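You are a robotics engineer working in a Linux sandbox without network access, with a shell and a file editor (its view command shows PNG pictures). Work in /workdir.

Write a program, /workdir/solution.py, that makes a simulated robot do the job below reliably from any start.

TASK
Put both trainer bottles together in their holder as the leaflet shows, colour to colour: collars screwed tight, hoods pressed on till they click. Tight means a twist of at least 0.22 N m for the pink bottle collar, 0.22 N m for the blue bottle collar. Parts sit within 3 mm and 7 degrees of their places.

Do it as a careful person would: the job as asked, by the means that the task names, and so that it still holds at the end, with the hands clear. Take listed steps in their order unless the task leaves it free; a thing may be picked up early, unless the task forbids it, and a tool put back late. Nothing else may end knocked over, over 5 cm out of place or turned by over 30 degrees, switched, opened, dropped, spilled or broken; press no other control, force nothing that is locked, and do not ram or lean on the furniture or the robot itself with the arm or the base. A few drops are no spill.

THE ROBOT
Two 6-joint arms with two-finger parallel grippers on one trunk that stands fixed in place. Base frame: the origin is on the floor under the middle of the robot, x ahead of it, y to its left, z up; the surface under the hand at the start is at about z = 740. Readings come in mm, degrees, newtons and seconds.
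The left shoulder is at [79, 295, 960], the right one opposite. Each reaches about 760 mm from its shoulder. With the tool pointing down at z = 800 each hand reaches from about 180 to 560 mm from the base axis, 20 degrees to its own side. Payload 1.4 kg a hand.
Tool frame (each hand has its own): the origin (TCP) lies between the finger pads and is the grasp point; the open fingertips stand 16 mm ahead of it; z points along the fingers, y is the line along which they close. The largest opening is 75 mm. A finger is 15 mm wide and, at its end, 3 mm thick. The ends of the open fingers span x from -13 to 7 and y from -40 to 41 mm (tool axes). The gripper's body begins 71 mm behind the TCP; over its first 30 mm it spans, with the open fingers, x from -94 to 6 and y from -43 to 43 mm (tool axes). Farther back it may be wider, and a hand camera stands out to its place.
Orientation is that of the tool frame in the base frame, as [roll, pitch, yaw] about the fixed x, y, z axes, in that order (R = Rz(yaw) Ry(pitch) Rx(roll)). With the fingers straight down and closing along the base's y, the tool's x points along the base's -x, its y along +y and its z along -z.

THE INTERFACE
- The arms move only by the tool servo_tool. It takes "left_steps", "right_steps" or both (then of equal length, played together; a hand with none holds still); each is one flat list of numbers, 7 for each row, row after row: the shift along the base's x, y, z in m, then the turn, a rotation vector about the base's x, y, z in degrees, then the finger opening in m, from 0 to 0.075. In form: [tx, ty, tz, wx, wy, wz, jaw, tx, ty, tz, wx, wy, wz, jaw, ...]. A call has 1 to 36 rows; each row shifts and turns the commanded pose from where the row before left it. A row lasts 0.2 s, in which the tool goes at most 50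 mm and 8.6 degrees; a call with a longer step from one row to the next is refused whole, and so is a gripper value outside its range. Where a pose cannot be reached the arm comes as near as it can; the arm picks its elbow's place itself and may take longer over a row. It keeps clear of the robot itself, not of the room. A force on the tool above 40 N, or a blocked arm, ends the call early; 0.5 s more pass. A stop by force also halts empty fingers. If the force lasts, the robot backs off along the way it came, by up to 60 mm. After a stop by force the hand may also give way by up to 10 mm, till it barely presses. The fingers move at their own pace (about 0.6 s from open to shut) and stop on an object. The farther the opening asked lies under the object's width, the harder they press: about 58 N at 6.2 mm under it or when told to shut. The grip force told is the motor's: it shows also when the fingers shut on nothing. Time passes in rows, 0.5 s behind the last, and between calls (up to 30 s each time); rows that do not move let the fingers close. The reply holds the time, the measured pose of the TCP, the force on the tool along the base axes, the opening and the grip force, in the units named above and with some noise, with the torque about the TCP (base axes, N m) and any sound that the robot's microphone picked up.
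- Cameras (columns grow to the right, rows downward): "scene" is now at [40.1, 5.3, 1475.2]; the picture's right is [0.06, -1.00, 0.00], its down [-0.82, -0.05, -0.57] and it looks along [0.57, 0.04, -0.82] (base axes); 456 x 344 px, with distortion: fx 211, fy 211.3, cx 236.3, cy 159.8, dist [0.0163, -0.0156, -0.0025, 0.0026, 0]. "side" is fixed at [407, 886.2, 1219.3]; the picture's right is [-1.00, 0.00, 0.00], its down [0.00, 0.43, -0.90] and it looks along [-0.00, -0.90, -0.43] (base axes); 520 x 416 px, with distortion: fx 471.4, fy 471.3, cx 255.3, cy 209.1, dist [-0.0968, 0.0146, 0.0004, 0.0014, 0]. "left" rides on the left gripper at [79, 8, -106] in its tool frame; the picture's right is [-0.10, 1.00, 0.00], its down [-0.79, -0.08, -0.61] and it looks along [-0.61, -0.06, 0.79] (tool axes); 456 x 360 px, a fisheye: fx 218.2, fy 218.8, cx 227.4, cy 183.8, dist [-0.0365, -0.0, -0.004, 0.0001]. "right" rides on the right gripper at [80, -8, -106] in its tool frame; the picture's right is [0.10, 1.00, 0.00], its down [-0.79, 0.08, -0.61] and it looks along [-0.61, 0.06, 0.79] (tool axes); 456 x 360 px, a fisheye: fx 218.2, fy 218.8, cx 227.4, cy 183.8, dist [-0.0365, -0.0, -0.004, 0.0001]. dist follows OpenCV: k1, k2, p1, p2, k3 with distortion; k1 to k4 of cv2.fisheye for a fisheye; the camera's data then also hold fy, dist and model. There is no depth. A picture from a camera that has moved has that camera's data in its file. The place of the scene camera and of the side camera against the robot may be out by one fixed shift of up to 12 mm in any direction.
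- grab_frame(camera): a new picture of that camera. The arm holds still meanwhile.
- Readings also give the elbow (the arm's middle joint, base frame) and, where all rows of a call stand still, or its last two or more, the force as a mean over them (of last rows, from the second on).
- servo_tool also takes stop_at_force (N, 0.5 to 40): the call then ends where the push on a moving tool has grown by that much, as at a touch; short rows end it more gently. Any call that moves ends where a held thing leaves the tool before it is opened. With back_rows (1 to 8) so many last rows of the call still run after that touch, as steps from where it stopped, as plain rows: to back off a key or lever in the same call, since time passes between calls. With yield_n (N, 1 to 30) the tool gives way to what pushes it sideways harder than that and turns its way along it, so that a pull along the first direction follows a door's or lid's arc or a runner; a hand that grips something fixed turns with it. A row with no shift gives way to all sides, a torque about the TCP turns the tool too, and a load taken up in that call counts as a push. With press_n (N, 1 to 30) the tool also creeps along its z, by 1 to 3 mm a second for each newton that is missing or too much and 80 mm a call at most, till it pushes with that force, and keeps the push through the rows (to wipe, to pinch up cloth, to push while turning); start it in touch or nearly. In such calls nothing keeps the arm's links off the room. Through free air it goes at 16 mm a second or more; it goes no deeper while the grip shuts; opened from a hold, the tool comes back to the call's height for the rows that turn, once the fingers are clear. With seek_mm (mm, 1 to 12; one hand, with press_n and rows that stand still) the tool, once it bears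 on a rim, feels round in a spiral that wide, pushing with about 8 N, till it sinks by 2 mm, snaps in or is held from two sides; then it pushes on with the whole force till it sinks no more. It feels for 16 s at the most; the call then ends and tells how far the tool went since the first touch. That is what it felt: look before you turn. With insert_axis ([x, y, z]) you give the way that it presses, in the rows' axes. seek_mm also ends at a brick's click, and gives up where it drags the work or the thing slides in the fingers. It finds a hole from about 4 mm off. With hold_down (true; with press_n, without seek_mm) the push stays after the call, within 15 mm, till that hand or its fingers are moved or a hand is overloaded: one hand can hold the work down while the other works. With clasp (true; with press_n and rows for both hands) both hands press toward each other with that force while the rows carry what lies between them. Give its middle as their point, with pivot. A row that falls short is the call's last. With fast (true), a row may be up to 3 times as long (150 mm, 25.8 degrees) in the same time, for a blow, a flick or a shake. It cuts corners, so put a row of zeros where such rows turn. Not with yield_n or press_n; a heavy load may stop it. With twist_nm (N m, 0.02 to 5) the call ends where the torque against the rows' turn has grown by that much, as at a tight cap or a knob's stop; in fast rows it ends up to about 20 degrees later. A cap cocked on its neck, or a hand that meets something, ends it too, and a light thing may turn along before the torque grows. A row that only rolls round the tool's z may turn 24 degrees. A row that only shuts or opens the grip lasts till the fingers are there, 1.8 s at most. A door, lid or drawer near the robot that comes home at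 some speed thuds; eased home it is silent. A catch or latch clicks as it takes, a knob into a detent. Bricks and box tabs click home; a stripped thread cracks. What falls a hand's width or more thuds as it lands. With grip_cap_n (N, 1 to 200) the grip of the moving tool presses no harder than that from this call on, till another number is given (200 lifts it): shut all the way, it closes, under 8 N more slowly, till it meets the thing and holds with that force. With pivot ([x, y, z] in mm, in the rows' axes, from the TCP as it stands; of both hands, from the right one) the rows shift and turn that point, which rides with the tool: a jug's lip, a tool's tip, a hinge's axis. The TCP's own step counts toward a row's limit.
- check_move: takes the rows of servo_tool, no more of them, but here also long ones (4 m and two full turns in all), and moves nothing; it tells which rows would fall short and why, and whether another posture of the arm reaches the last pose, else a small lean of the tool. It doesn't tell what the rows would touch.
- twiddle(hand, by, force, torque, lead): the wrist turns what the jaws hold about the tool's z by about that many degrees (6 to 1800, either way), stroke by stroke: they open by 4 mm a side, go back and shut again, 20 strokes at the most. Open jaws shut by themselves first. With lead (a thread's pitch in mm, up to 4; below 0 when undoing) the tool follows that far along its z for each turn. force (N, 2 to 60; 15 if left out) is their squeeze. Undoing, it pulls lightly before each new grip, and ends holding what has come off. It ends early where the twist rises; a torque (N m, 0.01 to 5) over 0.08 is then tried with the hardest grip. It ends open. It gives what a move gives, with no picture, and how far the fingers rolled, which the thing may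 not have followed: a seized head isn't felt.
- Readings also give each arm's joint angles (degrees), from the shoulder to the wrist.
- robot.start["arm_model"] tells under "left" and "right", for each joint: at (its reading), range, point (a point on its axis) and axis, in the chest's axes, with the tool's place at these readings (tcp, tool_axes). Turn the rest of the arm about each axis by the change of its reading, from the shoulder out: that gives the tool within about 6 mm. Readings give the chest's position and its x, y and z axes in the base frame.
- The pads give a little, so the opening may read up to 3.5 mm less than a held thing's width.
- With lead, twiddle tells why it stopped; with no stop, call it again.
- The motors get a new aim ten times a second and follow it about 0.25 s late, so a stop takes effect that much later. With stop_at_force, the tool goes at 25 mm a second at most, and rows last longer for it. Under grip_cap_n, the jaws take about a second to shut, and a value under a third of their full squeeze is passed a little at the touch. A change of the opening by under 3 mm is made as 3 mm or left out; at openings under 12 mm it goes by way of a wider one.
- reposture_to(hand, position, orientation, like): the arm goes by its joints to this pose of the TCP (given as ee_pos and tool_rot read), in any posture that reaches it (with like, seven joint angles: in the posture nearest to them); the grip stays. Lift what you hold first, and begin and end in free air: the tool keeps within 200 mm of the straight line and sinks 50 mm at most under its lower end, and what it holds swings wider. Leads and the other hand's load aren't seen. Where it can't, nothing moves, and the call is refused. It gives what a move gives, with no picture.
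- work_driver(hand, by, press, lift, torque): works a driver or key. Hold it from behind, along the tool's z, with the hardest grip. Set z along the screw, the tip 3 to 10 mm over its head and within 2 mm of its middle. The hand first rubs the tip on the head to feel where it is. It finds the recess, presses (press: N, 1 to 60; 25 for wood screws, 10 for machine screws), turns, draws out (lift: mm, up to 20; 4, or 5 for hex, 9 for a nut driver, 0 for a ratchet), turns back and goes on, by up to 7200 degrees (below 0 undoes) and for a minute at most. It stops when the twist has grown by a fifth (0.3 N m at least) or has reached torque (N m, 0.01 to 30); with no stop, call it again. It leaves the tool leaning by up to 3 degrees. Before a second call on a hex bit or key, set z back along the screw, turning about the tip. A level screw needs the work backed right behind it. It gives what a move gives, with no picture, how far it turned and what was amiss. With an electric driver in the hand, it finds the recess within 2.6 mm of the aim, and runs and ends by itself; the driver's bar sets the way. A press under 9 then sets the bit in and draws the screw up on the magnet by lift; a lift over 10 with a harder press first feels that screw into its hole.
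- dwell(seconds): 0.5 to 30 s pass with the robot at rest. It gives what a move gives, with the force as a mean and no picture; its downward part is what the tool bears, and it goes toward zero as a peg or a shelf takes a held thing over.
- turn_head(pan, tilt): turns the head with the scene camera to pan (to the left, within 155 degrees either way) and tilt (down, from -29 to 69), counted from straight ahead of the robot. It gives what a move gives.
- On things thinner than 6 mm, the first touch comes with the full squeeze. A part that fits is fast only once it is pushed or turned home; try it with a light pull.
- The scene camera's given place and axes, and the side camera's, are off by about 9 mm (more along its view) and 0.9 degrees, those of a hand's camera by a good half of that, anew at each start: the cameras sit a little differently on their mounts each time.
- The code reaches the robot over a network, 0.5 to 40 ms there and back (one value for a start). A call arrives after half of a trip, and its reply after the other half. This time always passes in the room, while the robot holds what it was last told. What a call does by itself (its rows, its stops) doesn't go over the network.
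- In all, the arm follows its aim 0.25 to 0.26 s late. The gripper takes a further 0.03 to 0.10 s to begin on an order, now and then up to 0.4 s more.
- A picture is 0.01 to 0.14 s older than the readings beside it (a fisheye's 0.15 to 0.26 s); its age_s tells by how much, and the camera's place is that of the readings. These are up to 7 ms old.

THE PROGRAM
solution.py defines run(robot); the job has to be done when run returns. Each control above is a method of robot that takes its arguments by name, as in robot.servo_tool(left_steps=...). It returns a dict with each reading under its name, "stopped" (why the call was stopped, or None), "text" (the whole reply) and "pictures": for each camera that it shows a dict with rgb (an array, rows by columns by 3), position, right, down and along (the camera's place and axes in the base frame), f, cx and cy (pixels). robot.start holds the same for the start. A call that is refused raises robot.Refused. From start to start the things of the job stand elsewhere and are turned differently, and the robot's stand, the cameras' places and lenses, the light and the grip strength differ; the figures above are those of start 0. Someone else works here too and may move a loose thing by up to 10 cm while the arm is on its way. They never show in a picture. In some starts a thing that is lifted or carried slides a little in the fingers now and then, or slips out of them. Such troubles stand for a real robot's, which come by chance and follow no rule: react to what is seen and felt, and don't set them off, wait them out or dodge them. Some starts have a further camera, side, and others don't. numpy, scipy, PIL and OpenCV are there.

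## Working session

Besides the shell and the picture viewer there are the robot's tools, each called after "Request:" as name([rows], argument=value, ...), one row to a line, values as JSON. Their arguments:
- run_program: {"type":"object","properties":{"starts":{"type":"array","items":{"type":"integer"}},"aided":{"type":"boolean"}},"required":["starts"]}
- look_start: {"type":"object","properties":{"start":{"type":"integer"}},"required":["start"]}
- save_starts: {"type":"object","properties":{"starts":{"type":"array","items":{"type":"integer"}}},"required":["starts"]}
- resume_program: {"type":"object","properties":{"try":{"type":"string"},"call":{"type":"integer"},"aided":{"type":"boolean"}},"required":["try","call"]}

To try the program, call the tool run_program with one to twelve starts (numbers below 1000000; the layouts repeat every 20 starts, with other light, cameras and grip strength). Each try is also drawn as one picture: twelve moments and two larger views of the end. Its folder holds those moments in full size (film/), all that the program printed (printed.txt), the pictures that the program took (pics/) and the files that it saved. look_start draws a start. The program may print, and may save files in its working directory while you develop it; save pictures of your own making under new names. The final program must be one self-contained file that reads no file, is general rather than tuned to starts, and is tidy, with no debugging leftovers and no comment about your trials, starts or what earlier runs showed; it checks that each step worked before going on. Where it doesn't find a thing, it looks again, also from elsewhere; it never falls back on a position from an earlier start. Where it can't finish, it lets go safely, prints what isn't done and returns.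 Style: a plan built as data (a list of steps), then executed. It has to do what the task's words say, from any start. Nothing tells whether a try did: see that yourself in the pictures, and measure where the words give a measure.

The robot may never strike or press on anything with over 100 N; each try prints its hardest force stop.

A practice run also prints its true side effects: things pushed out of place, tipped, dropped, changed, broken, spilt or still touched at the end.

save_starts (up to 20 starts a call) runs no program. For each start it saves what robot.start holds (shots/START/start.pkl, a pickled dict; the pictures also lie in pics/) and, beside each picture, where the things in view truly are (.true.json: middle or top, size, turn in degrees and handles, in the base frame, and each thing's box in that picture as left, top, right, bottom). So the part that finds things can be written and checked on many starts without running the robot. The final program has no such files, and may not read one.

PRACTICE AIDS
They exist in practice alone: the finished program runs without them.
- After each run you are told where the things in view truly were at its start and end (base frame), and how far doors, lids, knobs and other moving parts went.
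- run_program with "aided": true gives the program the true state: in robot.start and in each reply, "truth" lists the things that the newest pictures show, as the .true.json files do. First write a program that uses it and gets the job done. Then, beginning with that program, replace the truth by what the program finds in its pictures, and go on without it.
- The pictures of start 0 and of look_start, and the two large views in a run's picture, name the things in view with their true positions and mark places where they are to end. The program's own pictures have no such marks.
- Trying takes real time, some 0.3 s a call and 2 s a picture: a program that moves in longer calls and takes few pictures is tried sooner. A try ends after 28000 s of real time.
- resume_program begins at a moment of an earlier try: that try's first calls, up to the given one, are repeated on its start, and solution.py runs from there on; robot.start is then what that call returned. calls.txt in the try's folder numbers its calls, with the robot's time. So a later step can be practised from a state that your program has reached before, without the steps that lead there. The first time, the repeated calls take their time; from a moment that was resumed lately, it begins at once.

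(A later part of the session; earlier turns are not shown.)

```bash
cd /workdir && cat src/c_shapes.py
```

```text
# ---------------------------------------------------------------- the parts and their outlines

HIDDEN, WHITE, PAINTED, BORDER = -1, 0, 1, 2
MODEL_ERROR = np.r_[np.radians([1., 1., 1.]), .2, .2, .2]
HUE = dict(pink=[.7, -.7, 0], blue=[-.7, 0, .7], green=[-.55, .8, -.25], yellow=[.55, .25, -.8])


class Shape:
    """A turned part: its section as corners (r, z, paint of the next side), and its handles if it has any."""
    CELLS = 4
    HANDLE_RADIUS = 4.9
    step = .9

    def __init__(self, section, handle=None):
        self.corners = np.array([c[:2] for c in section], float)
        self.paint = np.array([c[2] if len(c) > 2 else PAINTED for c in section])
        self.sides = np.roll(self.corners, -1, 0) - self.corners
        self.normals = unit(self.sides[:, ::-1] * [1, -1])
        self.handle = None if handle is None else np.array(handle, float)
        extent = self.corners if handle is None else np.r_[self.corners, self.handle + [5, -5]]
        self.low, self.top, self.width = extent[:, 1].min(), extent[:, 1].max(), extent[:, 0].max()
        self.radius = self.corners[:, 0].max()
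        self.middle = UP * (self.low + self.top) / 2
        self.bound = np.hypot(self.width, (self.top - self.low) / 2) + 1
        painted = self.corners[(self.paint == PAINTED) | (np.roll(self.paint, 1) == PAINTED)]
        self.mark = UP * np.average(painted[:, 1], weights=painted[:, 0])
        self.grid = np.zeros((int((self.top - self.low + 4) * self.CELLS), int((self.width + 2) * self.CELLS)), np.uint8)
        cv2.fillPoly(self.grid, [self.cell(self.corners)], 2 if (self.paint == WHITE).any() else 1)
        if handle is not None:
            line = cv2.polylines(np.ones_like(self.grid), [self.cell(self.handle)], False, 0)
            self.to_handle = cv2.distanceTransform(line, cv2.DIST_L2, 5) / self.CELLS

    def cell(self, rz_points):
        return np.round((rz_points - [0, self.low - 2]) * self.CELLS).astype(np.int32)

    def solid(self, X):
        """0 outside the part, 1 inside a painted part, 2 inside a white one."""
        row = np.clip(((X[..., 2] - self.low + 2) * self.CELLS + .5).astype(int), 0, len(self.grid) - 1)

        def column(r):
            return np.minimum((r * self.CELLS + .5).astype(int), self.grid.shape[1] - 1)

        inside = self.grid[row, column(np.hypot(X[..., 0], X[..., 1]))]
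        if self.handle is None:
            return inside
        return inside | (np.hypot(self.to_handle[row, column(abs(X[..., 0]))], X[..., 1]) < self.HANDLE_RADIUS)

    def outline(self, eye, step):
        """Edge points as seen from the eye, the normals away from their paint, and their kinds."""
        points, normals, kinds = [], [], []
        away, facing = np.hypot(eye[0], eye[1]) + 1e-9, np.arctan2(eye[1], eye[0])

        def round_axis(r, z, angle):
            return np.c_[r * np.cos(angle + facing), r * np.sin(angle + facing), z + 0 * angle]

        def spread(start, side, spacing):
            count = max(1, int(norm(side) / spacing + .5))
            return start + side * ((np.arange(count) + .5) / count)[:, None]

        def add(X, N, kind):
            points.append(X)
            normals.append(N)
            kinds.extend([kind] * len(X))

        for i, (r, z) in enumerate(self.corners):
            n0, n1, paint0, paint1 = self.normals[i - 1], self.normals[i], self.paint[i - 1], self.paint[i]
            if r > 1 and HIDDEN not in (paint0, paint1):
                angle = np.linspace(0, 2 * np.pi, int(2 * np.pi * r / step) + 3, endpoint=False)
                front0, front1 = (n[0] * (away * np.cos(angle) - r) + n[1] * (eye[2] - z) for n in (n0, n1))
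                if paint0 != paint1:
                    keep, kind = (front0 > 0) & (front1 > 0), BORDER
                    out = self.sides[i] if paint0 else -self.sides[i - 1]
                else:
                    keep, kind, out = (front0 * front1 < 0) & (n0[0] * n1[1] > n0[1] * n1[0]), paint0, n0 + n1
                X = round_axis(r, z, angle[keep])
                N = np.cross(np.cross(UP, X), X - eye)
                add(X, N * np.sign((N * round_axis(*out, angle[keep])).sum(1, keepdims=True)), kind)
            if abs(n1[0]) > .05 and paint1 != HIDDEN and max(r, r + self.sides[i, 0]) > 1:
                c = (r - n1[1] * (eye[2] - z) / n1[0]) / away
                for angle in (np.arccos(c), -np.arccos(c)) if abs(c) < 1 else ():
                    along = spread(self.corners[i], self.sides[i], step)
                    angles = np.full(len(along), angle)
                    add(round_axis(*along.T, angles), round_axis(*n1, angles), paint1)
        for a, b in zip(self.handle, self.handle[1:]) if self.handle is not None else ():
            along = spread(a, b - a, 1.5 * step)
            for flip in (1, -1):
                X = np.c_[flip * along[:, 0], 0 * along[:, 0], along[:, 1]]
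                N = unit(np.cross([flip * (b - a)[0], 0, (b - a)[1]], X - eye))
                add(np.r_[X + N * self.HANDLE_RADIUS, X - N * self.HANDLE_RADIUS], np.r_[N, -N], PAINTED)
        return np.concatenate(points), unit(np.concatenate(normals)), np.array(kinds)


SHAPES = dict(
    well=Shape([(28.1, 8), (32.6, 6.6), (32, 27.6), (28.2, 27.6)]),
    bottle=Shape([(0, 0, WHITE), (25, 0, WHITE), (26.5, 2, WHITE), (26.8, 66.4), (26.8, 78.6, WHITE),
                  (25.8, 88.2, WHITE), (20.2, 94, WHITE), (20.2, 112, WHITE), (17.5, 112, WHITE),
                  (17.5, 90, HIDDEN), (0, 90, HIDDEN)]),
    ring=Shape([(20.5, 0), (26.1, -.3), (26.1, 6.1), (20.3, 6.1)],
               handle=[(29, 2), (41.5, 1), (46, -3), (52, -16), (50, -37), (41, -54)]),
    straw=Shape([(0, 0, HIDDEN), (3.7, 0, HIDDEN), (3.7, 44, HIDDEN), (3.7, 46), (3.7, 80.6), (16.3, 80.6),
                 (16.3, 85.6), (20.2, 85.6), (20.2, 87.7), (7.3, 87.7), (7.3, 98), (0, 98, HIDDEN)]),
    teat=Shape([(0, 0), (20, 0), (20, 2.7), (16.5, 2.7), (16.5, 10), (14.5, 17), (9.8, 22), (5.6, 28),
                (5.6, 39), (0, 39)]),
    collar=Shape([(21.3, 0), (25.5, 0), (25.9, 18.7), (23.2, 18.7), (23.3, 24.8), (16.3, 24.8), (16.3, 20),
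                  (21.3, 20)]),
    hood=Shape([(0, 0), (25.8, 0), (25.3, 18), (23.8, 28), (21.8, 35), (16, 40.5), (8, 43), (0, 44)]),
)
SOFT = dict(teat=11.2)
DISC = Shape([(0, -3), (20, -3), (20, .5), (0, .5)])


class Squeezed:
    """A soft shape, narrowed to a share of its width along a direction."""

    def __init__(self, shape, direction, share):
        self.shape, self.squeeze = shape, np.eye(3) - (1 - share) * np.outer(direction, direction)
        self.relax = np.linalg.inv(self.squeeze)

    def __getattr__(self, name):
        return getattr(self.shape, name)

    def solid(self, X):
        return self.shape.solid(X @ self.relax)

    def outline(self, eye, step):
        X, N, kind = self.shape.outline(eye @ self.relax, step)
        return X @ self.squeeze, unit(N @ self.relax), kind


class Gripper:
    """A gripper as something that hides edges."""
    middle, bound, step = np.array([-25., 0., -35.]), 110., 1.5

    def __init__(self, jaw):
        self.jaw = jaw

    def solid(self, X):
        x, y, z = X[..., 0], abs(X[..., 1]) - self.jaw / 2, X[..., 2]
        finger = (z < FINGER_TIP + 1.5) & (y > 0) & (y < np.interp(z, *FINGER_THICKNESS) + 1.5)
        palm = (z < -56) & (abs(X[..., 1]) < 70)
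        return 3 * ((finger | palm) & (x < FINGER_FRONT + 1.5) & (x > np.interp(z, *FINGER_BACK) - 1.5))


class Part:
    """A part of the job. Its place is in the base frame, or in the tool frame of the arm that holds it."""

    def __init__(self, kind, colour, place=None):
        self.kind, self.colour, self.place = kind, colour, place
        self.paint = dict(straw="green", teat="yellow").get(kind, colour)
        self.arm = None
        self.fitted = False

    def __str__(self):
        return f"{self.colour} {self.kind}"

    @property
    def shape(self):
        if self.arm and self.kind in SOFT:
            return Squeezed(SHAPES[self.kind], self.place.R[1], np.clip((self.arm.jaw + .6) / SOFT[self.kind], .5, 1))
        return SHAPES[self.kind]

    @property
    def pose(self):
        return self.arm.tool() @ self.place if self.arm else self.place


def tint(pixels, paint):
    """How strongly pixels have a paint's colour: under 0.5 not, over 1 surely. Shade and glare both dull it."""
    r, g, b = pixels[..., 0], pixels[..., 1], pixels[..., 2]
    vivid = np.interp(r + g + b, [0, 280, 450, 765], [.2, 1, 1, .45]).astype(np.float32)
    if paint == "pink":
        return np.minimum((r - g - .8 * np.maximum(g - b, 0)) / vivid / 38, 2 - (g - b) / vivid / 12)
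    if paint == "blue":
        return (b - r) / vivid / 33
    if paint == "green":
        return (g - np.maximum(r, b)) / vivid / 28
    return np.min([(np.minimum(r, g) - b) / vivid / 36, (r - g) / vivid / 8 + .5, (r - 40) / 35], 0)


def first_hit(shape, pose, eye, rays):
    """How far the rays run till they meet the shape, and what they meet there."""
    start, rays = pose.local(eye), rays @ pose.R
    closest = rays @ (shape.middle - start)
    near = norm(start + rays * closest[:, None] - shape.middle) < shape.bound
    distance, what = np.full(len(rays), np.inf), np.zeros(len(rays), int)
    if near.any():
        t = (closest[near, None] + np.arange(-shape.bound, shape.bound, shape.step)).astype(np.float32)
        met = shape.solid(start.astype(np.float32) + rays[near, None].astype(np.float32) * t[..., None]) * (t > 0)
        first = np.arange(len(t)), (met > 0).argmax(1)
        what[near], distance[near] = met[first], np.where(met[first] > 0, t[first], np.inf)
    return distance, what


def enough(outline):
    return (outline[2] != WHITE).sum() >= 15


class View:
    """A shot with its camera's pose and the things that stand in its way, as (shape, pose, paint)."""

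    def __init__(self, shot, camera, blockers):
        self.image, self.lens = shot.rgb * shot.arm.white_balance, shot.arm.lens
        self.camera, self.blockers, self.tints = camera, blockers, {}

    def project(self, X):
        return self.lens.project(self.camera.local(X))

    def painted(self, paint):
        if paint not in self.tints:
            self.tints[paint] = np.clip(2 * tint(self.image, paint) - .7, 0, 1) * self.lens.lit
        return self.tints[paint]

    def on_level(self, pixel, height):
        """Where a pixel's ray comes down to a height."""
        ray = self.camera.R @ self.lens.rays(pixel)
        return self.camera.p + ray * (height - self.camera.p[2]) / min(ray[2], -.05)

    def visible(self, part, pose, blockers):
        """The points of the part's outline that show, in its own frame, with their normals and kinds."""
        eye = self.camera.p
        distance = norm(pose.apply(part.shape.middle) - eye)
        X, N, kind = part.shape.outline(pose.local(eye), max(1.5, distance / 110))
        beside = pose.apply(X + N * max(.8, distance / 200))
        shows = sample(self.lens.lit.view(np.uint8), self.project(beside)[None], cv2.INTER_NEAREST)[0] > 0
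        for shape, place, paint in [(part.shape, pose, part.paint)] + blockers:
            k = np.nonzero(shows)[0]
            reach, what = first_hit(shape, place, eye, unit(beside[k] - eye))
            slack = 8 * (kind[k] == BORDER) * (place is pose)
            merges = (what == 1) & (paint == part.paint) & (kind[k] == PAINTED) | (what == 2) & (kind[k] == WHITE)
            shows[k[merges | (reach < norm(beside[k] - eye) - slack)]] = False
        return X[shows], N[shows], kind[shows]

    def trace(self, pose, outline):
        """The outline's pixels, their normals, and how the pixels move along these with a shift of the points."""
        X, N = pose.apply(outline[0]), outline[1] @ pose.R.T
        U = self.project(X)
        G = np.stack([self.project(X + .1 * e) - U for e in np.eye(3)], -1) * 10
        n = unit(np.einsum("nij,nj->ni", G, np.cross(N, X - self.camera.p))[:, ::-1] * [1, -1])
        n *= np.sign(np.einsum("ni,nij,nj->n", n, G, N))[:, None]
        return U, n, np.einsum("ni,nij->nj", n, G)

    def edges(self, paint, U, n, kind, reach):
        """Pixels from the outline to the picture's edges along the normals, and how sure each one is."""
        t = np.arange(-reach - 3, reach + 3.01, .5)
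        line, aside = U[:, None] + n[:, None] * t[:, None], n[:, None, ::-1] * [.7, -.7]
        I = np.maximum(sum(sample(self.image, line + s * aside, cv2.INTER_CUBIC) for s in (1, -1)) / 2, 0)
        light = 100 * (I / 150) ** 1.5
        change = (light[:, 7:-5] - light[:, 5:-7] + .5 * (light[:, 8:-4] - light[:, 4:-8])) / 2
        white, c = (kind == WHITE)[:, None], tint(I, paint)
        strength = np.where(white, norm(change), .35 * norm(change) + 2 * np.maximum(-change @ HUE[paint], 0))
        inner, outer = np.max([c[:, 4:-8], c[:, 2:-10], c[:, :-12]], 0), np.minimum(c[:, 9:-3], c[:, 11:-1])
        sure = np.clip(2.5 * (inner - outer) - .5, 0, 1) * np.clip(3 * inner - 1, 0, 1) * np.clip(2 - 2 * outer, 0, 1)
        sure = np.where(white, .3 * (I[:, 3:-9].min(2) > .8 * I[:, 3:-9].max(2)) * (inner < .5), sure)
        sure[:, 1:-1] *= (strength[:, 1:-1] >= strength[:, 2:]) & (strength[:, 1:-1] >= strength[:, :-2])
        k, fraction = peaks(np.sqrt(strength) * sure / (1 + (t[6:-6] / reach / 1.3) ** 2), strength)
        best = np.arange(len(k)), k
        return t[6:-6][k] + .5 * fraction, sure[best] * np.clip((strength[best] - 3) / 12, 0, 1)

    def measure(self, part, pose, outline, reach):
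        """The share of the outline that the picture bears out, and normal equations for the part's turn and shift.

        They allow for an outline that is drawn a little too wide, and for the error of the part's model.
        """
        X, _, kind = outline
        U, n, G = self.trace(pose, outline)
        off, sure = self.edges(part.paint, U, n, kind, reach)
        support = np.mean((np.minimum(1.5 * sure, 1) * (abs(off) < .6 * reach))[kind != WHITE])
        w = sure / (off ** 2 + (.3 * reach) ** 2) / 2 * np.clip((support - .25) / .2, 0, 1)
        J = np.c_[np.cross(X @ pose.R.T, G), G, kind != WHITE]
        H, g = (J.T * w) @ J, J.T @ (w * off)
        widening = H[:6, 6] / (H[6, 6] + 1 / .3 ** 2)
        H, g = H[:6, :6] - np.outer(widening, H[6, :6]), g[:6] - widening * g[6]
        keep = np.eye(6) - H @ np.linalg.inv(H + np.diag(MODEL_ERROR ** -2.))
        return support, keep @ H, keep @ g

    def match(self, part, pose, radius):
        """Slides the part on its level to where its paint fits the picture best, within so many pixels."""
        outline = self.visible(part, pose, [])
        if not enough(outline):
            return 0., pose
        U, n, _ = (v[outline[2] != WHITE] for v in self.trace(pose, outline))
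        grid = np.arange(-radius, radius + .1, max(1., radius / 14))
        moves = np.stack(np.meshgrid(grid, grid), -1).reshape(-1, 1, 2)
        inner, outer = (sample(self.painted(part.paint), U + moves + d * n) for d in (-1.3, 2.2))
        scores = (inner * (1 - outer)).mean(1)
        mark = pose.apply(part.shape.mark)
        found = self.on_level(self.project(mark) + moves[scores.argmax(), 0], mark[2])
        return scores.max(), pose.moved((found - mark) * [1, 1, 0])

    def patches(self, paint, known):
        """Middles and radii (pixels) of the patches of a paint that none of the known parts accounts for."""
        mask = (self.painted(paint) > .6).astype(np.uint8)
        for part in known:
            if part.paint == paint:
                X, N, kind = part.shape.outline(part.pose.local(self.camera.p), 5.)
                hull = cv2.convexHull(self.project(part.pose.apply((X + 3 * N)[kind != WHITE])).astype(np.int32))
                cv2.fillConvexPoly(mask, hull, 0)
        _, _, boxes, middles = cv2.connectedComponentsWithStats(mask)
        return [(middle, max(box[2:4]) / 2) for box, middle in zip(boxes[1:], middles[1:]) if box[4] > 40]
```

```bash
cd /workdir && cat src/d_world.py
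```

```text
# ---------------------------------------------------------------- what is where

KINDS = ("well", "bottle", "ring", "straw", "teat", "collar", "hood")
COLOURS = ("pink", "blue")
TRAY, PLATE, NECK = 4., 8., 112.
POSTS = dict(ring=(25., 60.), straw=(7., 46.))
POSTS_ON_TRAY, TRAY_HALF, TRAY_RIM = np.array([[45., 55., 0.], [88., -25., 0.]]), np.array([118., 108.]), 12.
REST_HEIGHT = dict(well=0., bottle=TRAY / 2, ring=TRAY + 59.5, straw=TRAY, teat=TRAY, collar=TRAY, hood=TRAY)
WORKSPACE = np.array([[180., -580.], [760., 580.]])
SIGHT = 480.
SURE, SEEN = .6, .45


def spread(tilt, yaw, across, height):
    """Standard deviations of a part's place, from degrees and mm."""
    return np.r_[np.radians([tilt, tilt, yaw]), across, across, height]


class World:
    """A Kalman filter over the arms' errors and the parts' places, fed with the outlines in the pictures."""

    def __init__(self, start):
        self.arms = {hand: Arm(hand, start) for hand in SIDE}
        self.parts = {(colour, kind): Part(kind, colour) for colour in COLOURS for kind in KINDS}
        self.slot, size = {}, 0
        for thing in [*self.arms.values(), *self.parts.values()]:
            width = Arm.SIZE if isinstance(thing, Arm) else 6
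            self.slot[thing], size = slice(size, size + width), size + width
        self.cov = np.diag(np.r_[Arm.SPREAD, Arm.SPREAD, np.ones(6 * len(self.parts))] ** 2)
        self.last_seen = {arm: arm.q for arm in self.arms.values()}
        self.stands, self.trays, self.back = {}, {}, WORKSPACE[1, 0]

    def known(self):
        return [part for part in self.parts.values() if part.place is not None]

    def stack(self, colour):
        """The parts that have been fitted in a well, from the bottom up."""
        return [self.parts[colour, kind] for kind in KINDS if self.parts[colour, kind].fitted]

    def note_fixtures(self):
        """Rings and straws stand on posts, which tell where their trays are; the leaflet leans behind them all."""
        for colour in COLOURS:
            loose = [p for p in self.known() if p.colour == colour and not p.arm and not p.fitted and p.pose.lean < 15]
            posted = [p for p in loose if p.kind in POSTS and abs(p.pose.p[2] - TABLE - REST_HEIGHT[p.kind]) < 8]
            self.stands.update({p: (*p.pose.p[:2], POSTS[p.kind][0], TABLE + TRAY + POSTS[p.kind][1]) for p in posted})
            small = [p.pose.p for p in loose if p.kind in ("teat", "collar", "hood")]
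            if len(posted) == 2 and small:
                ring, straw = (np.r_[p.pose.p[:2], TABLE + TRAY] for p in posted)
                trays = []
                for a, b in (POSTS_ON_TRAY, POSTS_ON_TRAY * [-1, 1, 1]):
                    R = rz(azimuth(straw - ring) - azimuth(b - a))
                    trays.append(Pose(R, ring - R @ a))
                self.trays[colour] = min(trays, key=lambda tray: norm(tray.p - np.mean(small, 0)))
        if self.stands:
            self.back = max(stand[0] for stand in self.stands.values()) + 70

    def sort_by_colour(self, kind):
        """Of two parts that look alike, each goes with the bottle whose other parts are nearer."""
        pair = [self.parts[colour, kind] for colour in COLOURS]
        others = [[p.pose.p for p in self.known() if p.paint == colour and p.kind != "well"] for colour in COLOURS]
        if all(part.place is not None for part in pair) and all(others):
            if (pair[0].pose.p - pair[1].pose.p) @ (np.mean(others[0], 0) - np.mean(others[1], 0)) < 0:
                for colour, part in zip(COLOURS, pair[::-1]):
                    part.colour, self.parts[colour, kind] = colour, part

    def seat(self, part):
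        """The pose of a part when it is home."""
        R = rz(azimuth(self.parts["blue", "well"].pose.p - self.parts["pink", "well"].pose.p))
        if part.kind == "bottle":
            return Pose(R, self.parts[part.colour, "well"].pose.p + UP * PLATE)
        mouth = self.parts[part.colour, "bottle"].pose.apply(UP * NECK)
        return Pose(R, mouth + UP * (HANDLING[part.kind].seat - NECK))

    def calibrate(self, shots):
        size = 2 * Arm.SIZE
        self.cov[:size, :size] = 2 * calibrate(list(self.arms.values()), shots)

    def put(self, part, place, deviations, arm=None):
        """Gives a part a new place, forgetting what was known of the old one."""
        own = self.slot[part]
        part.place, part.arm = place, arm
        self.cov[own, :] = self.cov[:, own] = 0
        self.cov[own, own] = np.diag(deviations ** 2)

    def loosen(self, parts, deviations):
        """Allows for the parts having moved together by about so much."""
        for a, b in itertools.product(parts, repeat=2):
            self.cov[self.slot[a], self.slot[b]] += np.diag(deviations ** 2)

    def unsettle(self):
        """Allows for the holder having slid on the table, and the bottles in their wells."""
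        stacks = [[p for p in self.stack(colour) if not p.arm] for colour in COLOURS]
        self.loosen([self.parts[colour, "well"] for colour in COLOURS] + stacks[0] + stacks[1], spread(0, 0, .8, 0))
        for stack in stacks:
            self.loosen(stack, spread(0, 0, .6, .1))

    def forget_rest(self, arm, q):
        """The rest of an arm's error fades as its posture changes."""
        keep = .97 * np.exp(-np.degrees(norm(q - self.last_seen[arm])) / 25)
        own = slice(self.slot[arm].start + Arm.REST.start, self.slot[arm].stop)
        self.last_seen[arm] = q
        arm.x[Arm.REST] *= keep
        self.cov[own, :] *= keep
        self.cov[:, own] *= keep
        self.cov[own, own] += (1 - keep ** 2) * np.diag(Arm.SPREAD[Arm.REST] ** 2)

    def view(self, shot):
        grippers = [(Gripper(shot.jaw), shot.arm.tool(shot.q), None)]
        if shot.q is shot.arm.q:
            other = self.arms[OTHER[shot.arm.hand]]
            grippers.append((Gripper(other.jaw), other.tool(), None))
        return View(shot, shot.arm.camera(shot.q), grippers)

    def blockers(self, view, part, pose):
        disc = [(DISC, Pose(np.eye(3), np.r_[pose.p[:2], TABLE + REST_HEIGHT["ring"]]), None)]
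        return (view.blockers + [(p.shape, p.pose, p.paint) for p in self.known() if p is not part]
                + disc * (part.kind == "ring" and not part.arm and not part.fitted))

    def relative(self, part, pose, shot, camera_twists):
        """How the part turns and shifts against the camera with each number of the state."""
        J, A = np.zeros((6, len(self.cov))), about(pose.p)
        J[:, self.slot[shot.arm]] -= A @ camera_twists
        J[:, self.slot[part]] = np.eye(6)
        if part.arm:
            J[:, self.slot[part.arm]] += A @ part.arm.twists()[0]
            J[:, self.slot[part]] = np.kron(np.eye(2), part.arm.tool().R)
        return J

    def advance(self, step):
        for arm in self.arms.values():
            arm.x += step[self.slot[arm]]
        for part in self.known():
            part.place = part.place.nudged(step[self.slot[part]])

    def observe(self, shot, parts=None):
        """Corrects arms and parts by a picture; tells for each part in view what share of its outline is there."""
        for arm in self.arms.values():
            self.forget_rest(arm, shot.q if arm is shot.arm else arm.q)
        view, twists, outlines, reaches, support = self.view(shot), shot.arm.twists(shot.q)[1], {}, {}, {}
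        for part in self.known() if parts is None else parts:
            pose = part.pose
            distance = norm(pose.p - view.camera.p)
            if distance < SIGHT:
                J = self.relative(part, pose, shot, twists)[3:]
                doubt = np.sqrt(np.trace(J @ self.cov @ J.T)) * view.lens.f[0] / distance
                reaches[part] = np.clip(2 * doubt, 3, 12), np.clip(1.8 * view.lens.f[0] / distance, 2, 4)
        prior, moved = np.linalg.inv(self.cov), np.zeros(len(self.cov))
        H = prior
        for turn, share in enumerate((1, .7, .45, .3, .2, 0, 0)):
            view.camera, H, g = shot.arm.camera(shot.q), prior.copy(), -prior @ moved
            for part, (first_reach, last_reach) in reaches.items():
                pose = part.pose
                if turn == 0 or turn == 3 and first_reach > 4:
                    outlines[part] = view.visible(part, pose, self.blockers(view, part, pose))
                if enough(outlines[part]):
                    reach = round(max(last_reach, first_reach * share))
                    support[part], local, pull = view.measure(part, pose, outlines[part], reach)
                    J = self.relative(part, pose, shot, twists)
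                    H += J.T @ local @ J
                    g += J.T @ pull
            step = np.linalg.solve(H, g)
            self.advance(step)
            moved += step
        self.cov = np.linalg.inv(H)
        self.cov = (self.cov + self.cov.T) / 2
        return support

    def fit(self, views, part, pose, deviations):
        """Fits a guess to the nearest views that show it; returns the share of its outline that is there, and the pose."""
        outlines = {}
        for view in sorted(views, key=lambda v: norm(v.camera.p - pose.p)):
            if len(outlines) < 5 and norm(view.camera.p - pose.p) < SIGHT:
                outline = view.visible(part, pose, self.blockers(view, part, pose))
                if enough(outline):
                    outlines[view] = outline
        prior, moved, shares = np.diag(deviations ** -2.), np.zeros(6), [0.]
        for reach in (9, 7, 5, 3, 2, 2) if outlines else ():
            shares, Hs, gs = zip(*(view.measure(part, pose, outline, reach) for view, outline in outlines.items()))
            step = np.linalg.solve(prior + sum(Hs), sum(gs) - prior @ moved)
            pose, moved = pose.nudged(step), moved + step
        counts = [(outline[2] != WHITE).sum() for outline in outlines.values()] or [0]
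        return np.dot(shares, counts) / (sum(counts) + 12), pose

    def refit(self, shots, part, guesses, deviations, least):
        """Gives a part the pose that fits best of those near the guesses, if so much of its outline is there."""
        views = [self.view(shot) for shot in shots]
        share, pose = max((self.fit(views, part, guess, deviations) for guess in guesses), key=lambda fit: fit[0])
        if share > least:
            self.put(part, part.arm.tool().inverse() @ pose if part.arm else pose, deviations / 3, part.arm)
        return share > least

    def guesses(self, view, middle, radius, parts, poses_of):
        """The parts' best places for a patch of their paint, the likeliest first."""
        found = []
        for part in {p.kind: p for p in parts[::-1]}.values():
            matches = [(0., None)]
            for pose in poses_of(part):
                mark = pose.apply(part.shape.mark)
                spot = view.on_level(middle, mark[2])
                distance = norm(spot - view.camera.p)
                inside = (spot[:2] > WORKSPACE[0]).all() and (spot[:2] < WORKSPACE[1]).all()
                if inside and distance < SIGHT and 10 < radius * distance / view.lens.f[0] < 110:
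                    matches.append(view.match(part, pose.moved(spot - mark), radius))
            score, pose = max(matches, key=lambda m: m[0])
            if score > .3:
                found.append((score, part, view.match(part, pose, 4)[1]))
        return sorted(found, key=lambda f: -f[0])[:3]

    def find(self, shots, parts, poses_of, doubt):
        """Looks for parts in the shots and gives those that it finds their places; doubt is the cameras' error in mm."""
        views, options = [self.view(shot) for shot in shots], []
        for part in parts:
            part.place = part.arm = None

        def accept(least):
            for share, like, pose, rest in sorted(options, key=lambda option: -option[0]):
                wanted = [p for p in parts if p.place is None and (p.kind, p.paint) == (like.kind, like.paint)]
                middle = pose.apply(like.shape.mark)
                if wanted and share > least and all(norm(p.pose.apply(p.shape.mark) - middle) > 25 for p in self.known()):
                    self.put(wanted[0], Pose(pose.R, np.r_[pose.p[:2], rest]), spread(1, 8, 8, 2 if like.kind == "bottle" else .7))

        for view, paint in itertools.product(views, HUE):
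            for middle, radius in view.patches(paint, self.known()):
                missing = [p for p in parts if p.place is None and p.paint == paint]
                for _, part, pose in self.guesses(view, middle, radius, missing, poses_of):
                    share, fitted = self.fit(views, part, pose, spread(1.5, 15, 15, doubt))
                    options.append((share - (fitted.p - pose.p)[2] ** 2 / (8 * doubt) ** 2, part, fitted, pose.p[2]))
                accept(.72)
        accept(SEEN)

    def missing(self, shots, parts, least):
        """Those of the parts that the shots should show and don't, neither at their places nor just beside them."""
        seen = [self.observe(shot) for shot in shots]
        return [p for p in parts if p.place is None
                or max((s[p] for s in seen if p in s), default=1) < least
                and not self.refit(shots, p, [p.pose], spread(8, 10, 4, 3), SURE)]

    def recheck(self, shots):
        """Finds the parts that are no longer where they were; what stands in the holder goes with it."""
        loose = [p for p in self.parts.values() if not p.arm and not p.fitted]
        for part in loose:
            self.loosen([part], spread(1, 4, 4, .5))
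        gone = self.missing(shots, loose, SURE)
        self.find(shots, gone, standing, 4)
        if any(self.parts[colour, "well"].place is None for colour in COLOURS):
            return
        for colour in COLOURS:
            for part in self.stack(colour) if self.parts[colour, "well"] in gone else ():
                seat = self.seat(part).p
                self.put(part, Pose(part.pose.R, np.r_[seat[:2], part.pose.p[2]]), spread(1, 10, 2, 1))
        tops = [p for colour in COLOURS for p in self.stack(colour)[-1:] if p.kind not in ("ring", "collar")]
        gone = self.missing(shots, tops, SEEN)
        for part in gone:
            part.fitted = False
        self.find(shots, gone, standing, 4)
        self.note_fixtures()


def standing(part):
    """The poses of a part as it is laid out."""
    yaws = np.arange(0, 180, 22.5) if part.kind == "ring" else [0]
    return [Pose(rz(np.radians(yaw)), UP * (TABLE + REST_HEIGHT[part.kind])) for yaw in yaws]
```

```bash
cd /workdir && cat src/e_planner.py
```

```text
# ---------------------------------------------------------------- keeping clear

PLATFORM_EDGE, PLATFORM_TOP, MAST = 172., 865., (-30., 50.)
CLEAR, LINK_MARGIN, NEAREST_WRIST, OWN_ARM = 14., 10., 70., 53.
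JOINT_SWEEP = np.array([1, 1, 1, .6, .5, .3])
TILTS = (0, 10, 20, 30, 38, 46, 54, 62, 70)
SIDE_GRIPS = ((-50, 18), (-56, 14), (-62, 8), (-68, 2))
SIDE_APPROACH, SHORT_STROKE = 50., 20
PINCH = np.array([1.5, 0., 10.5])
REST_POSTURE = np.array([25., 0., 100., 60., 0., 0.])


@dataclass(frozen=True)
class Handling:
    """How a kind of part is taken and put on; heights in mm."""
    grasp: float      # of the pinch over the part's foot
    width: float      # of the part between the fingers
    force: float      # of the grip, N
    lift: float       # till it is free of what it stood on
    seat: float       # of its foot over the bottle's, when it is home
    clear: float      # over the seat, where it is free to move sideways
    mouth: float      # over the seat, where it has to be in line
    drop: float       # over the seat, where it is let go
    rest: float       # over the seat, the most at which it counts as on
    rim: float        # over the seat, of what it has to meet


HANDLING = dict(
    bottle=Handling(grasp=74, width=53, force=20, lift=55, seat=0, clear=20, mouth=20, drop=2, rest=8, rim=20),
    ring=Handling(grasp=3, width=52, force=15, lift=65, seat=90, clear=22, mouth=22, drop=5, rest=12, rim=22),
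    straw=Handling(grasp=97, width=14.5, force=12, lift=65, seat=26.6, clear=86, mouth=6, drop=0, rest=3, rim=86),
    teat=Handling(grasp=33, width=11, force=7, lift=45, seat=114.2, clear=10, mouth=6, drop=1, rest=4, rim=8),
    collar=Handling(grasp=13, width=51.5, force=20, lift=45, seat=96.2, clear=58, mouth=21, drop=4, rest=11, rim=20),
    hood=Handling(grasp=14, width=51.5, force=15, lift=45, seat=115.2, clear=39, mouth=7, drop=0, rest=4.5, rim=8),
)


class Stuck(Exception):
    """A step did not work out."""


def gripper_balls(jaw):
    """Balls (x, y, z, radius) that cover a gripper and its camera, in the tool frame."""
    balls = [(x, y, -78, 19) for x in (-76, -44, -12) for y in (-26, 0, 26)]
    balls += [(-44, 0, -105, 33), (-44, 0, -138, 35), (82, 0, -112, 18), (50, 0, -110, 8), (15, 0, -110, 8)]
    for z, side in itertools.product((14, 7, -2, -12, -24, -36, -49, -62), (1, -1)):
        half, back = np.interp(z, *FINGER_THICKNESS) / 2, np.interp(z, *FINGER_BACK) - 12 * (z < -55)
        for x in np.linspace(FINGER_FRONT - half, back + min(half, 5), int((FINGER_FRONT - back) / 14) + 2):
            balls.append((x, side * (jaw / 2 + half), z, half))
    return np.array(balls)


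def part_balls(part):
    """Small balls round a part, in its own frame."""
    shape, angle = part.shape, np.linspace(0, 2 * np.pi, 10, endpoint=False)
    balls = [np.c_[r * np.cos(angle), r * np.sin(angle), z + 0 * angle, 2 + 0 * angle]
             for r, z in shape.corners[cv2.convexHull(shape.corners.astype(np.float32), returnPoints=False)[:, 0]]]
    if shape.handle is not None:
        balls += [[(flip * r, 0, z, 6)] for r, z in shape.handle for flip in (1, -1)]
    return np.concatenate(balls)


def placed(pose, balls):
    return np.c_[pose.apply(balls[:, :3]), balls[:, 3]]


def load_balls(world, arm):
    return [placed(part.place, part_balls(part)) for part in world.known() if part.arm is arm]


def link_balls(arm, q):
    _, points, axes = forward(arm.hand, q + arm.bend(q))
    kink = points[2] + rz(q[0]) @ ry(q[1] + q[2]) @ [FOREARM[0], 0, 40]
    line = np.linspace(0, 1, 5)[:, None]
    centres = np.r_[points[1] + line * (points[2] - points[1]), kink + line * (points[3] - kink),
                    [points[4], points[4] - 60 * axes[4]]]
    return np.c_[centres + arm.x[Arm.FOOT], np.r_[[48] * 5, [42] * 5, 40, 42]]


def arm_balls(arm, q, body):
    """Balls round a whole arm, as the other arm has to respect them."""
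    return np.r_[placed(arm.tool(q), body), link_balls(arm, q) + [0, 0, 0, LINK_MARGIN]]


def gap(a, b):
    return (cdist(a[:, :3], b[:, :3]) - a[:, 3:] - b[:, 3]).min()


def gap_to_line(balls, a, b):
    along = np.clip((balls[:, :3] - a) @ (b - a) / norm(b - a) ** 2, 0, 1)
    return (norm(balls[:, :3] - a - along[:, None] * (b - a)) - balls[:, 3]).min()


def columns(part):
    """Upright cylinders (x, y, radius, top) that cover a part."""
    pose, shape = part.pose, part.shape
    if pose.lean > 15:
        balls = placed(pose, part_balls(part))
        return [(x, y, 12, z + r) for x, y, z, r in balls]
    found = [(*pose.p[:2], shape.radius, pose.p[2] + dict(straw=88, teat=20).get(part.kind, shape.top)),
             (*pose.p[:2], 8, pose.p[2] + shape.top)]
    if shape.handle is not None:
        found += [(*pose.apply(np.array([flip * r, 0, 0]))[:2], 6, pose.p[2] + z)
                  for r, z in ((32, 7), (41, 6), (50, -4)) for flip in (1, -1)]
    return found


class Space:
    """Measures the room round an arm; without are parts that it may touch, others are the other arm's postures."""

    def __init__(self, world, hand, jaw, without=(), others=None, loaded=True):
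        self.arm, other = world.arms[hand], world.arms[OTHER[hand]]
        self.body = gripper_balls(jaw)
        self.load = load_balls(world, self.arm) if loaded else []
        standing_parts = [p for p in world.known() if not p.arm and p not in without]
        self.columns = np.array([c for p in standing_parts for c in columns(p)] + [(0, 0, 0, 0)]
                                + [stand for part, stand in world.stands.items() if part not in without])
        self.trays, self.back = list(world.trays.values()), world.back
        other_body = np.concatenate([gripper_balls(other.jaw)] + load_balls(world, other))
        postures = [other.q] if others is None else others
        self.other = np.concatenate([arm_balls(other, q, other_body) for q in postures] + [np.zeros((1, 4))])

    def to_things(self, balls):
        aside = norm(balls[:, None, :2] - self.columns[:, :2]) - self.columns[:, 2]
        above = balls[:, 2:3] - self.columns[:, 3]
        gaps = np.hypot(np.maximum(aside, 0), np.maximum(above, 0)) + np.minimum(np.maximum(aside, above), 0)
        return (gaps.min(1) - balls[:, 3]).min()

    def to_rims(self, balls):
        on_trays = np.array([tray.local(balls[:, :3]) for tray in self.trays]).reshape(-1, len(balls), 3)
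        aside, above = abs((abs(on_trays[..., :2]) - TRAY_HALF).max(2)) - 2, on_trays[..., 2] - TRAY_RIM
        return (np.hypot(np.maximum(aside, 0), np.maximum(above, 0)) - balls[:, 3]).min(initial=np.inf)

    def to_own_arm(self, q):
        tool, points, _ = forward(self.arm.hand, q)
        return gap_to_line(placed(tool, self.body), points[1], points[2]) - OWN_ARM

    def clearance(self, q):
        """The least distance of the hand and its load from anything, less a margin for what is known roughly."""
        tool = self.arm.tool(q)
        hand, links = placed(tool, self.body), link_balls(self.arm, q)
        x, y, z, r = np.r_[hand, links[-2:]].T
        gaps = [min((z - r - TABLE - TRAY - np.clip(r, 0, TRAY_RIM)).min(), self.to_rims(hand)) + CLEAR / 2,
                (np.maximum(x - PLATFORM_EDGE, z - PLATFORM_TOP) - r).min() - 8,
                (np.maximum(.82 * (self.back - x) + .57 * (z - TABLE), z - 1020) - r).min() + CLEAR,
                (np.hypot(x - MAST[0], y) - r).min() - MAST[1],
                (links[-2, :3] - shoulder(self.arm.hand)) @ rz(q[0])[:, 0] - NEAREST_WRIST,
                self.to_own_arm(q)]
        hand = np.concatenate([hand] + [placed(tool, balls) for balls in self.load])
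        return min(*gaps, self.to_things(hand), gap(np.r_[hand, links + [0, 0, 0, LINK_MARGIN]], self.other) - 10)

    def comfort(self, poses):
        """Over 0 where the arm can take all the poses, up to 1 where it has plenty of room in each."""
        postures = [self.arm.joints_for(pose) for pose in poses]
        room = min(joint_room(q) for q in postures)
        if room < 2:
            return -1.
        return min((room - 2) / 14, (min(self.clearance(q) for q in postures) - 3) / CLEAR, 1)

    def route(self, goal):
        """Postures on a free way to the goal: grows a tree of free stretches from each end till the two meet."""
        start, rng = self.arm.q, np.random.default_rng(0)
        ends = [(q, self.clearance(q) - 2) for q in (start, goal)]

        def length(way):
            return sum(np.degrees(norm((b - a) * JOINT_SWEEP)) for a, b in zip(way, way[1:]))

        def clear(q):
            return self.clearance(q) >= min(CLEAR, *(room + .5 * length([q, end]) for end, room in ends))

        def free(a, b):
            steps = np.linspace(0, 1, int(length([a, b]) / 2) + 3)[1:-1]
            return all(clear(a + t * (b - a)) for t in rng.permutation(steps))

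        def detours(q):
            tool, outward = self.arm.tool(q), rz(q[0])[:, 0]
            for up, back in ((35, 0), (70, 0), (70, 60), (120, 40)):
                yield self.arm.joints_for(tool.moved(up * UP - back * outward))
            yield np.r_[q[0], rest_posture(self.arm.hand)[1:]]
            while True:
                yield q + np.radians(rng.normal([0, -8, 0, -5, 0, 0], [14, 14, 18, 20, 18, 25]) * rng.uniform(.3, 1.6))

        def tidy(way):
            for i, j in itertools.combinations(range(len(way)), 2):
                if j > i + 1 and free(way[i], way[j]):
                    return tidy(way[:i + 1] + way[j:])
            return way

        if free(start, goal):
            return [start, goal]
        trees = [[start]], [[goal]]
        for vias in itertools.islice(zip(detours(start), detours(goal)), 250):
            for via in vias:
                if joint_room(via) > 2 and clear(via):
                    joined = [next((branch for branch in sorted(tree, key=lambda b: length(b + [via]))[:4]
                                    if free(branch[-1], via)), None) for tree in trees]
                    if all(joined):
                        return tidy(joined[0] + [via] + joined[1][::-1])
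                    for tree, branch in zip(trees, joined):
                        tree += [branch + [via]] if branch else []
        raise Stuck(f"no free way for the {self.arm.hand} arm")


def rest_posture(hand):
    return np.radians(REST_POSTURE * [SIDE[hand], 1, 1, 1, 1, 1])


def bearing(hand, point):
    """Degrees from straight ahead to the point, as seen from the arm's shoulder."""
    return np.degrees(azimuth(point - shoulder(hand)))


def heading(tool):
    """Degrees from straight ahead to the side of a tool that is away from its camera."""
    return np.degrees(np.arctan2(-tool.R[0, 1], tool.R[1, 1]))


def upright(point, degrees=0.):
    return Pose(rz(np.radians(degrees)), point)


def levelled(pose):
    return Pose(rz(pose.yaw), pose.p) if pose.lean < 15 else pose


def opening(part):
    return HANDLING[part.kind].width + 17


def grip_on(kind, yaw, tilt):
    """The tool's pose in the frame of a part that it grips."""
    R = pointing(yaw, tilt)
    return Pose(R, UP * HANDLING[kind].grasp - R @ PINCH)


def ease(space, tool, rises):
    """How well a pose of the tool, and those above it, suit the arm."""
    turn = abs(wrap(heading(tool) - bearing(space.arm.hand, tool.p), 360))
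    comfort = space.comfort([tool.moved(UP * rise) for rise in rises]) if turn < 125 else -1
    return np.sqrt(comfort) - (turn / 200) ** 2 if comfort > .07 else -np.inf


@dataclass
class Way:
    """How a hand works at a seat: its pose in the part's frame, the part's turn, and how much farther that can go."""
    merit: float
    hand: str
    grip: Pose
    spin: float
    stroke: int

    def tool(self, foot, turned=0.):
        return upright(foot, self.spin - turned) @ self.grip


def plan_put(world, hand, part, grip):
    """The best way to have a part at its seat with a given grip; a collar needs room for a stroke."""
    how, seat = HANDLING[part.kind], world.seat(part)
    below = [p for p in world.stack(part.colour) if p.kind != "ring" or part.kind == "collar"]
    space = Space(world, hand, opening(part), without=[part, *below], others=[], loaded=False)
    spins = bearing(hand, seat.p) - heading(grip) + np.arange(120, -121, -10.)
    if part.kind == "ring":
        spins = np.degrees(seat.yaw) + np.array([0, 180])
    merits = [ease(space, upright(seat.p, spin) @ grip, (0, 25, how.clear + 20)) for spin in spins]
    ways = []
    for k, (merit, spin) in enumerate(zip(merits, spins)):
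        stroke = 10 * len(list(itertools.takewhile(np.isfinite, merits[k + 1:k + 16]))) * (part.kind == "collar")
        if part.kind == "collar":
            merit = merit / 2 + stroke / 110 if stroke >= 30 else -np.inf
        ways.append(Way(merit, hand, grip, spin, stroke))
    return max(ways, key=lambda way: way.merit)


def plan_work(world, part, grips):
    """The best way for either hand to work on a part at its seat; of equal ones, that with the earlier grip."""
    ways = [(plan_put(world, hand, part, grip), k) for k, grip in enumerate(grips) for hand in SIDE]
    way, _ = max(ways, key=lambda option: option[0].merit - .04 * option[1])
    if way.merit == -np.inf:
        raise Stuck(f"no way to get at the {part}")
    return way


def lift_of(world, part):
    """How far a part has to rise to be free."""
    how = HANDLING[part.kind]
    return 10 + (max(how.lift, how.clear + 10) if norm((part.pose.p - world.seat(part).p)[:2]) < 20 else how.lift)


def plan_take(world, part):
    """The hand and the grip that suit both the part's place and its seat best."""
    start, options = levelled(part.pose), []
    below = [p for p in world.known() if p.fitted and norm((p.pose.p - start.p)[:2]) < 20]
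    rises = (0, 25, lift_of(world, part))
    for hand in sorted(SIDE, key=lambda hand: -SIDE[hand] * start.p[1]):
        space = Space(world, hand, opening(part), without=[part, *below], others=[])
        for tilt in TILTS:
            liking = -(abs(tilt - (0 if part.kind == "collar" else 15)) / 60) ** 1.5
            if part.kind == "ring":
                choices = [([side + skewed], (skewed / 100) ** 2) for side in (0, 180) for skewed in range(-50, 51, 10)]
            else:
                choices = [(range(-180, 180, 10), 0)]
            for yaws, cost in choices:
                merit, yaw = max((ease(space, start @ grip_on(part.kind, yaw, tilt), rises), yaw) for yaw in yaws)
                if merit > -np.inf:
                    grip = grip_on(part.kind, yaw, tilt)
                    options.append((merit + liking - cost + plan_put(world, hand, part, grip).merit, hand, grip))
        merit, hand, grip = max(options, key=lambda option: option[0], default=(-np.inf, None, None))
        if merit > 1.2 + .8 * (part.kind == "collar"):
            break
    if merit == -np.inf:
        raise Stuck(f"no way to carry the {part}")
    return hand, grip


def plan_tightening(world, collar):
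    """The ways for one hand to hold the bottle, with a handle between its fingers, and the other to turn the collar."""
    feet, options = (world.parts[collar.colour, "bottle"].pose.p, world.seat(collar).p), []
    body = gripper_balls(62)

    def reachable(space, foot, grip, way_in):
        found = {}
        for spin in range(175, -180, -5):
            tool = upright(foot, spin) @ grip
            comfort = space.comfort([tool, tool.moved(way_in(tool))])
            if comfort > 0:
                found[spin] = comfort, arm_balls(space.arm, space.arm.joints_for(tool), body)
        return found

    for hands in OTHER.items():
        holding, turning = (Space(world, hand, opening(collar), world.stack(collar.colour), []) for hand in hands)
        grips = [grip_on("collar", 0, tilt) for tilt in (0, 15, 30, 40, 48, 55, 62)]
        strokes = [(grip, reachable(turning, feet[1], grip, lambda tool: 40 * UP)) for grip in grips]
        for tilt, lower in SIDE_GRIPS:
            hold = grip_on("bottle", 0, tilt).moved(-lower * UP)
            holds = reachable(holding, feet[0], hold, lambda tool: -SIDE_APPROACH * tool.R[:, 2])
            for (spin, (comfort, held)), (grip, turned) in itertools.product(holds.items(), strokes):
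                merits = {k: min(comfort, other, (gap(held, balls) - 6) / 20) for k, (other, balls) in turned.items()}
                for first in merits:
                    merit = min(merits.get(first - k, 0) for k in range(0, SHORT_STROKE + 1, 5))
                    if merit > 0:
                        options.append((Way(merit, hands[0], hold, spin, 0), Way(merit, hands[1], grip, first, SHORT_STROKE)))
    if not options:
        raise Stuck(f"no room for both hands at the {collar}")
    return max(options, key=lambda ways: ways[0].merit)


def plan_view(world, hand, point, across, others, without):
    """A posture from which the hand's camera sees a point from near and low, at right angles to a heading if given."""
    arm, space, options = world.arms[hand], Space(world, hand, OPEN, without=(), others=others), []
    sight, back_to_tool = Space(world, hand, OPEN, without=without, others=[]), arm.mount().p
    for heading, dip, distance, aside in itertools.product(range(-180, 180, 12), (20, 30, 42, 55), (220, 250, 280, 320, 370), (0, -25, 25)):
        square = 1 if across is None else abs(np.sin(np.radians(heading - across)))
        options.append((square * np.cos(np.radians(dip)) * (210 / distance) ** .7 - abs(aside) / 400, heading, dip, distance, aside))
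    for _, heading, dip, distance, aside in sorted(options, reverse=True):
        ray, R = rz(np.radians(heading)) @ ry(np.radians(dip))[:, 0], pointing(heading + aside, 56 - dip)
        q = arm.joints_for(Pose(R, point - distance * ray - R @ back_to_tool))
        if joint_room(q) > 5 and space.clearance(q) > CLEAR:
            line = np.c_[point - np.linspace(45, distance, 12)[:, None] * ray, np.full(12, 12.)]
            if sight.to_things(line) > 0:
                return q
    return None
```

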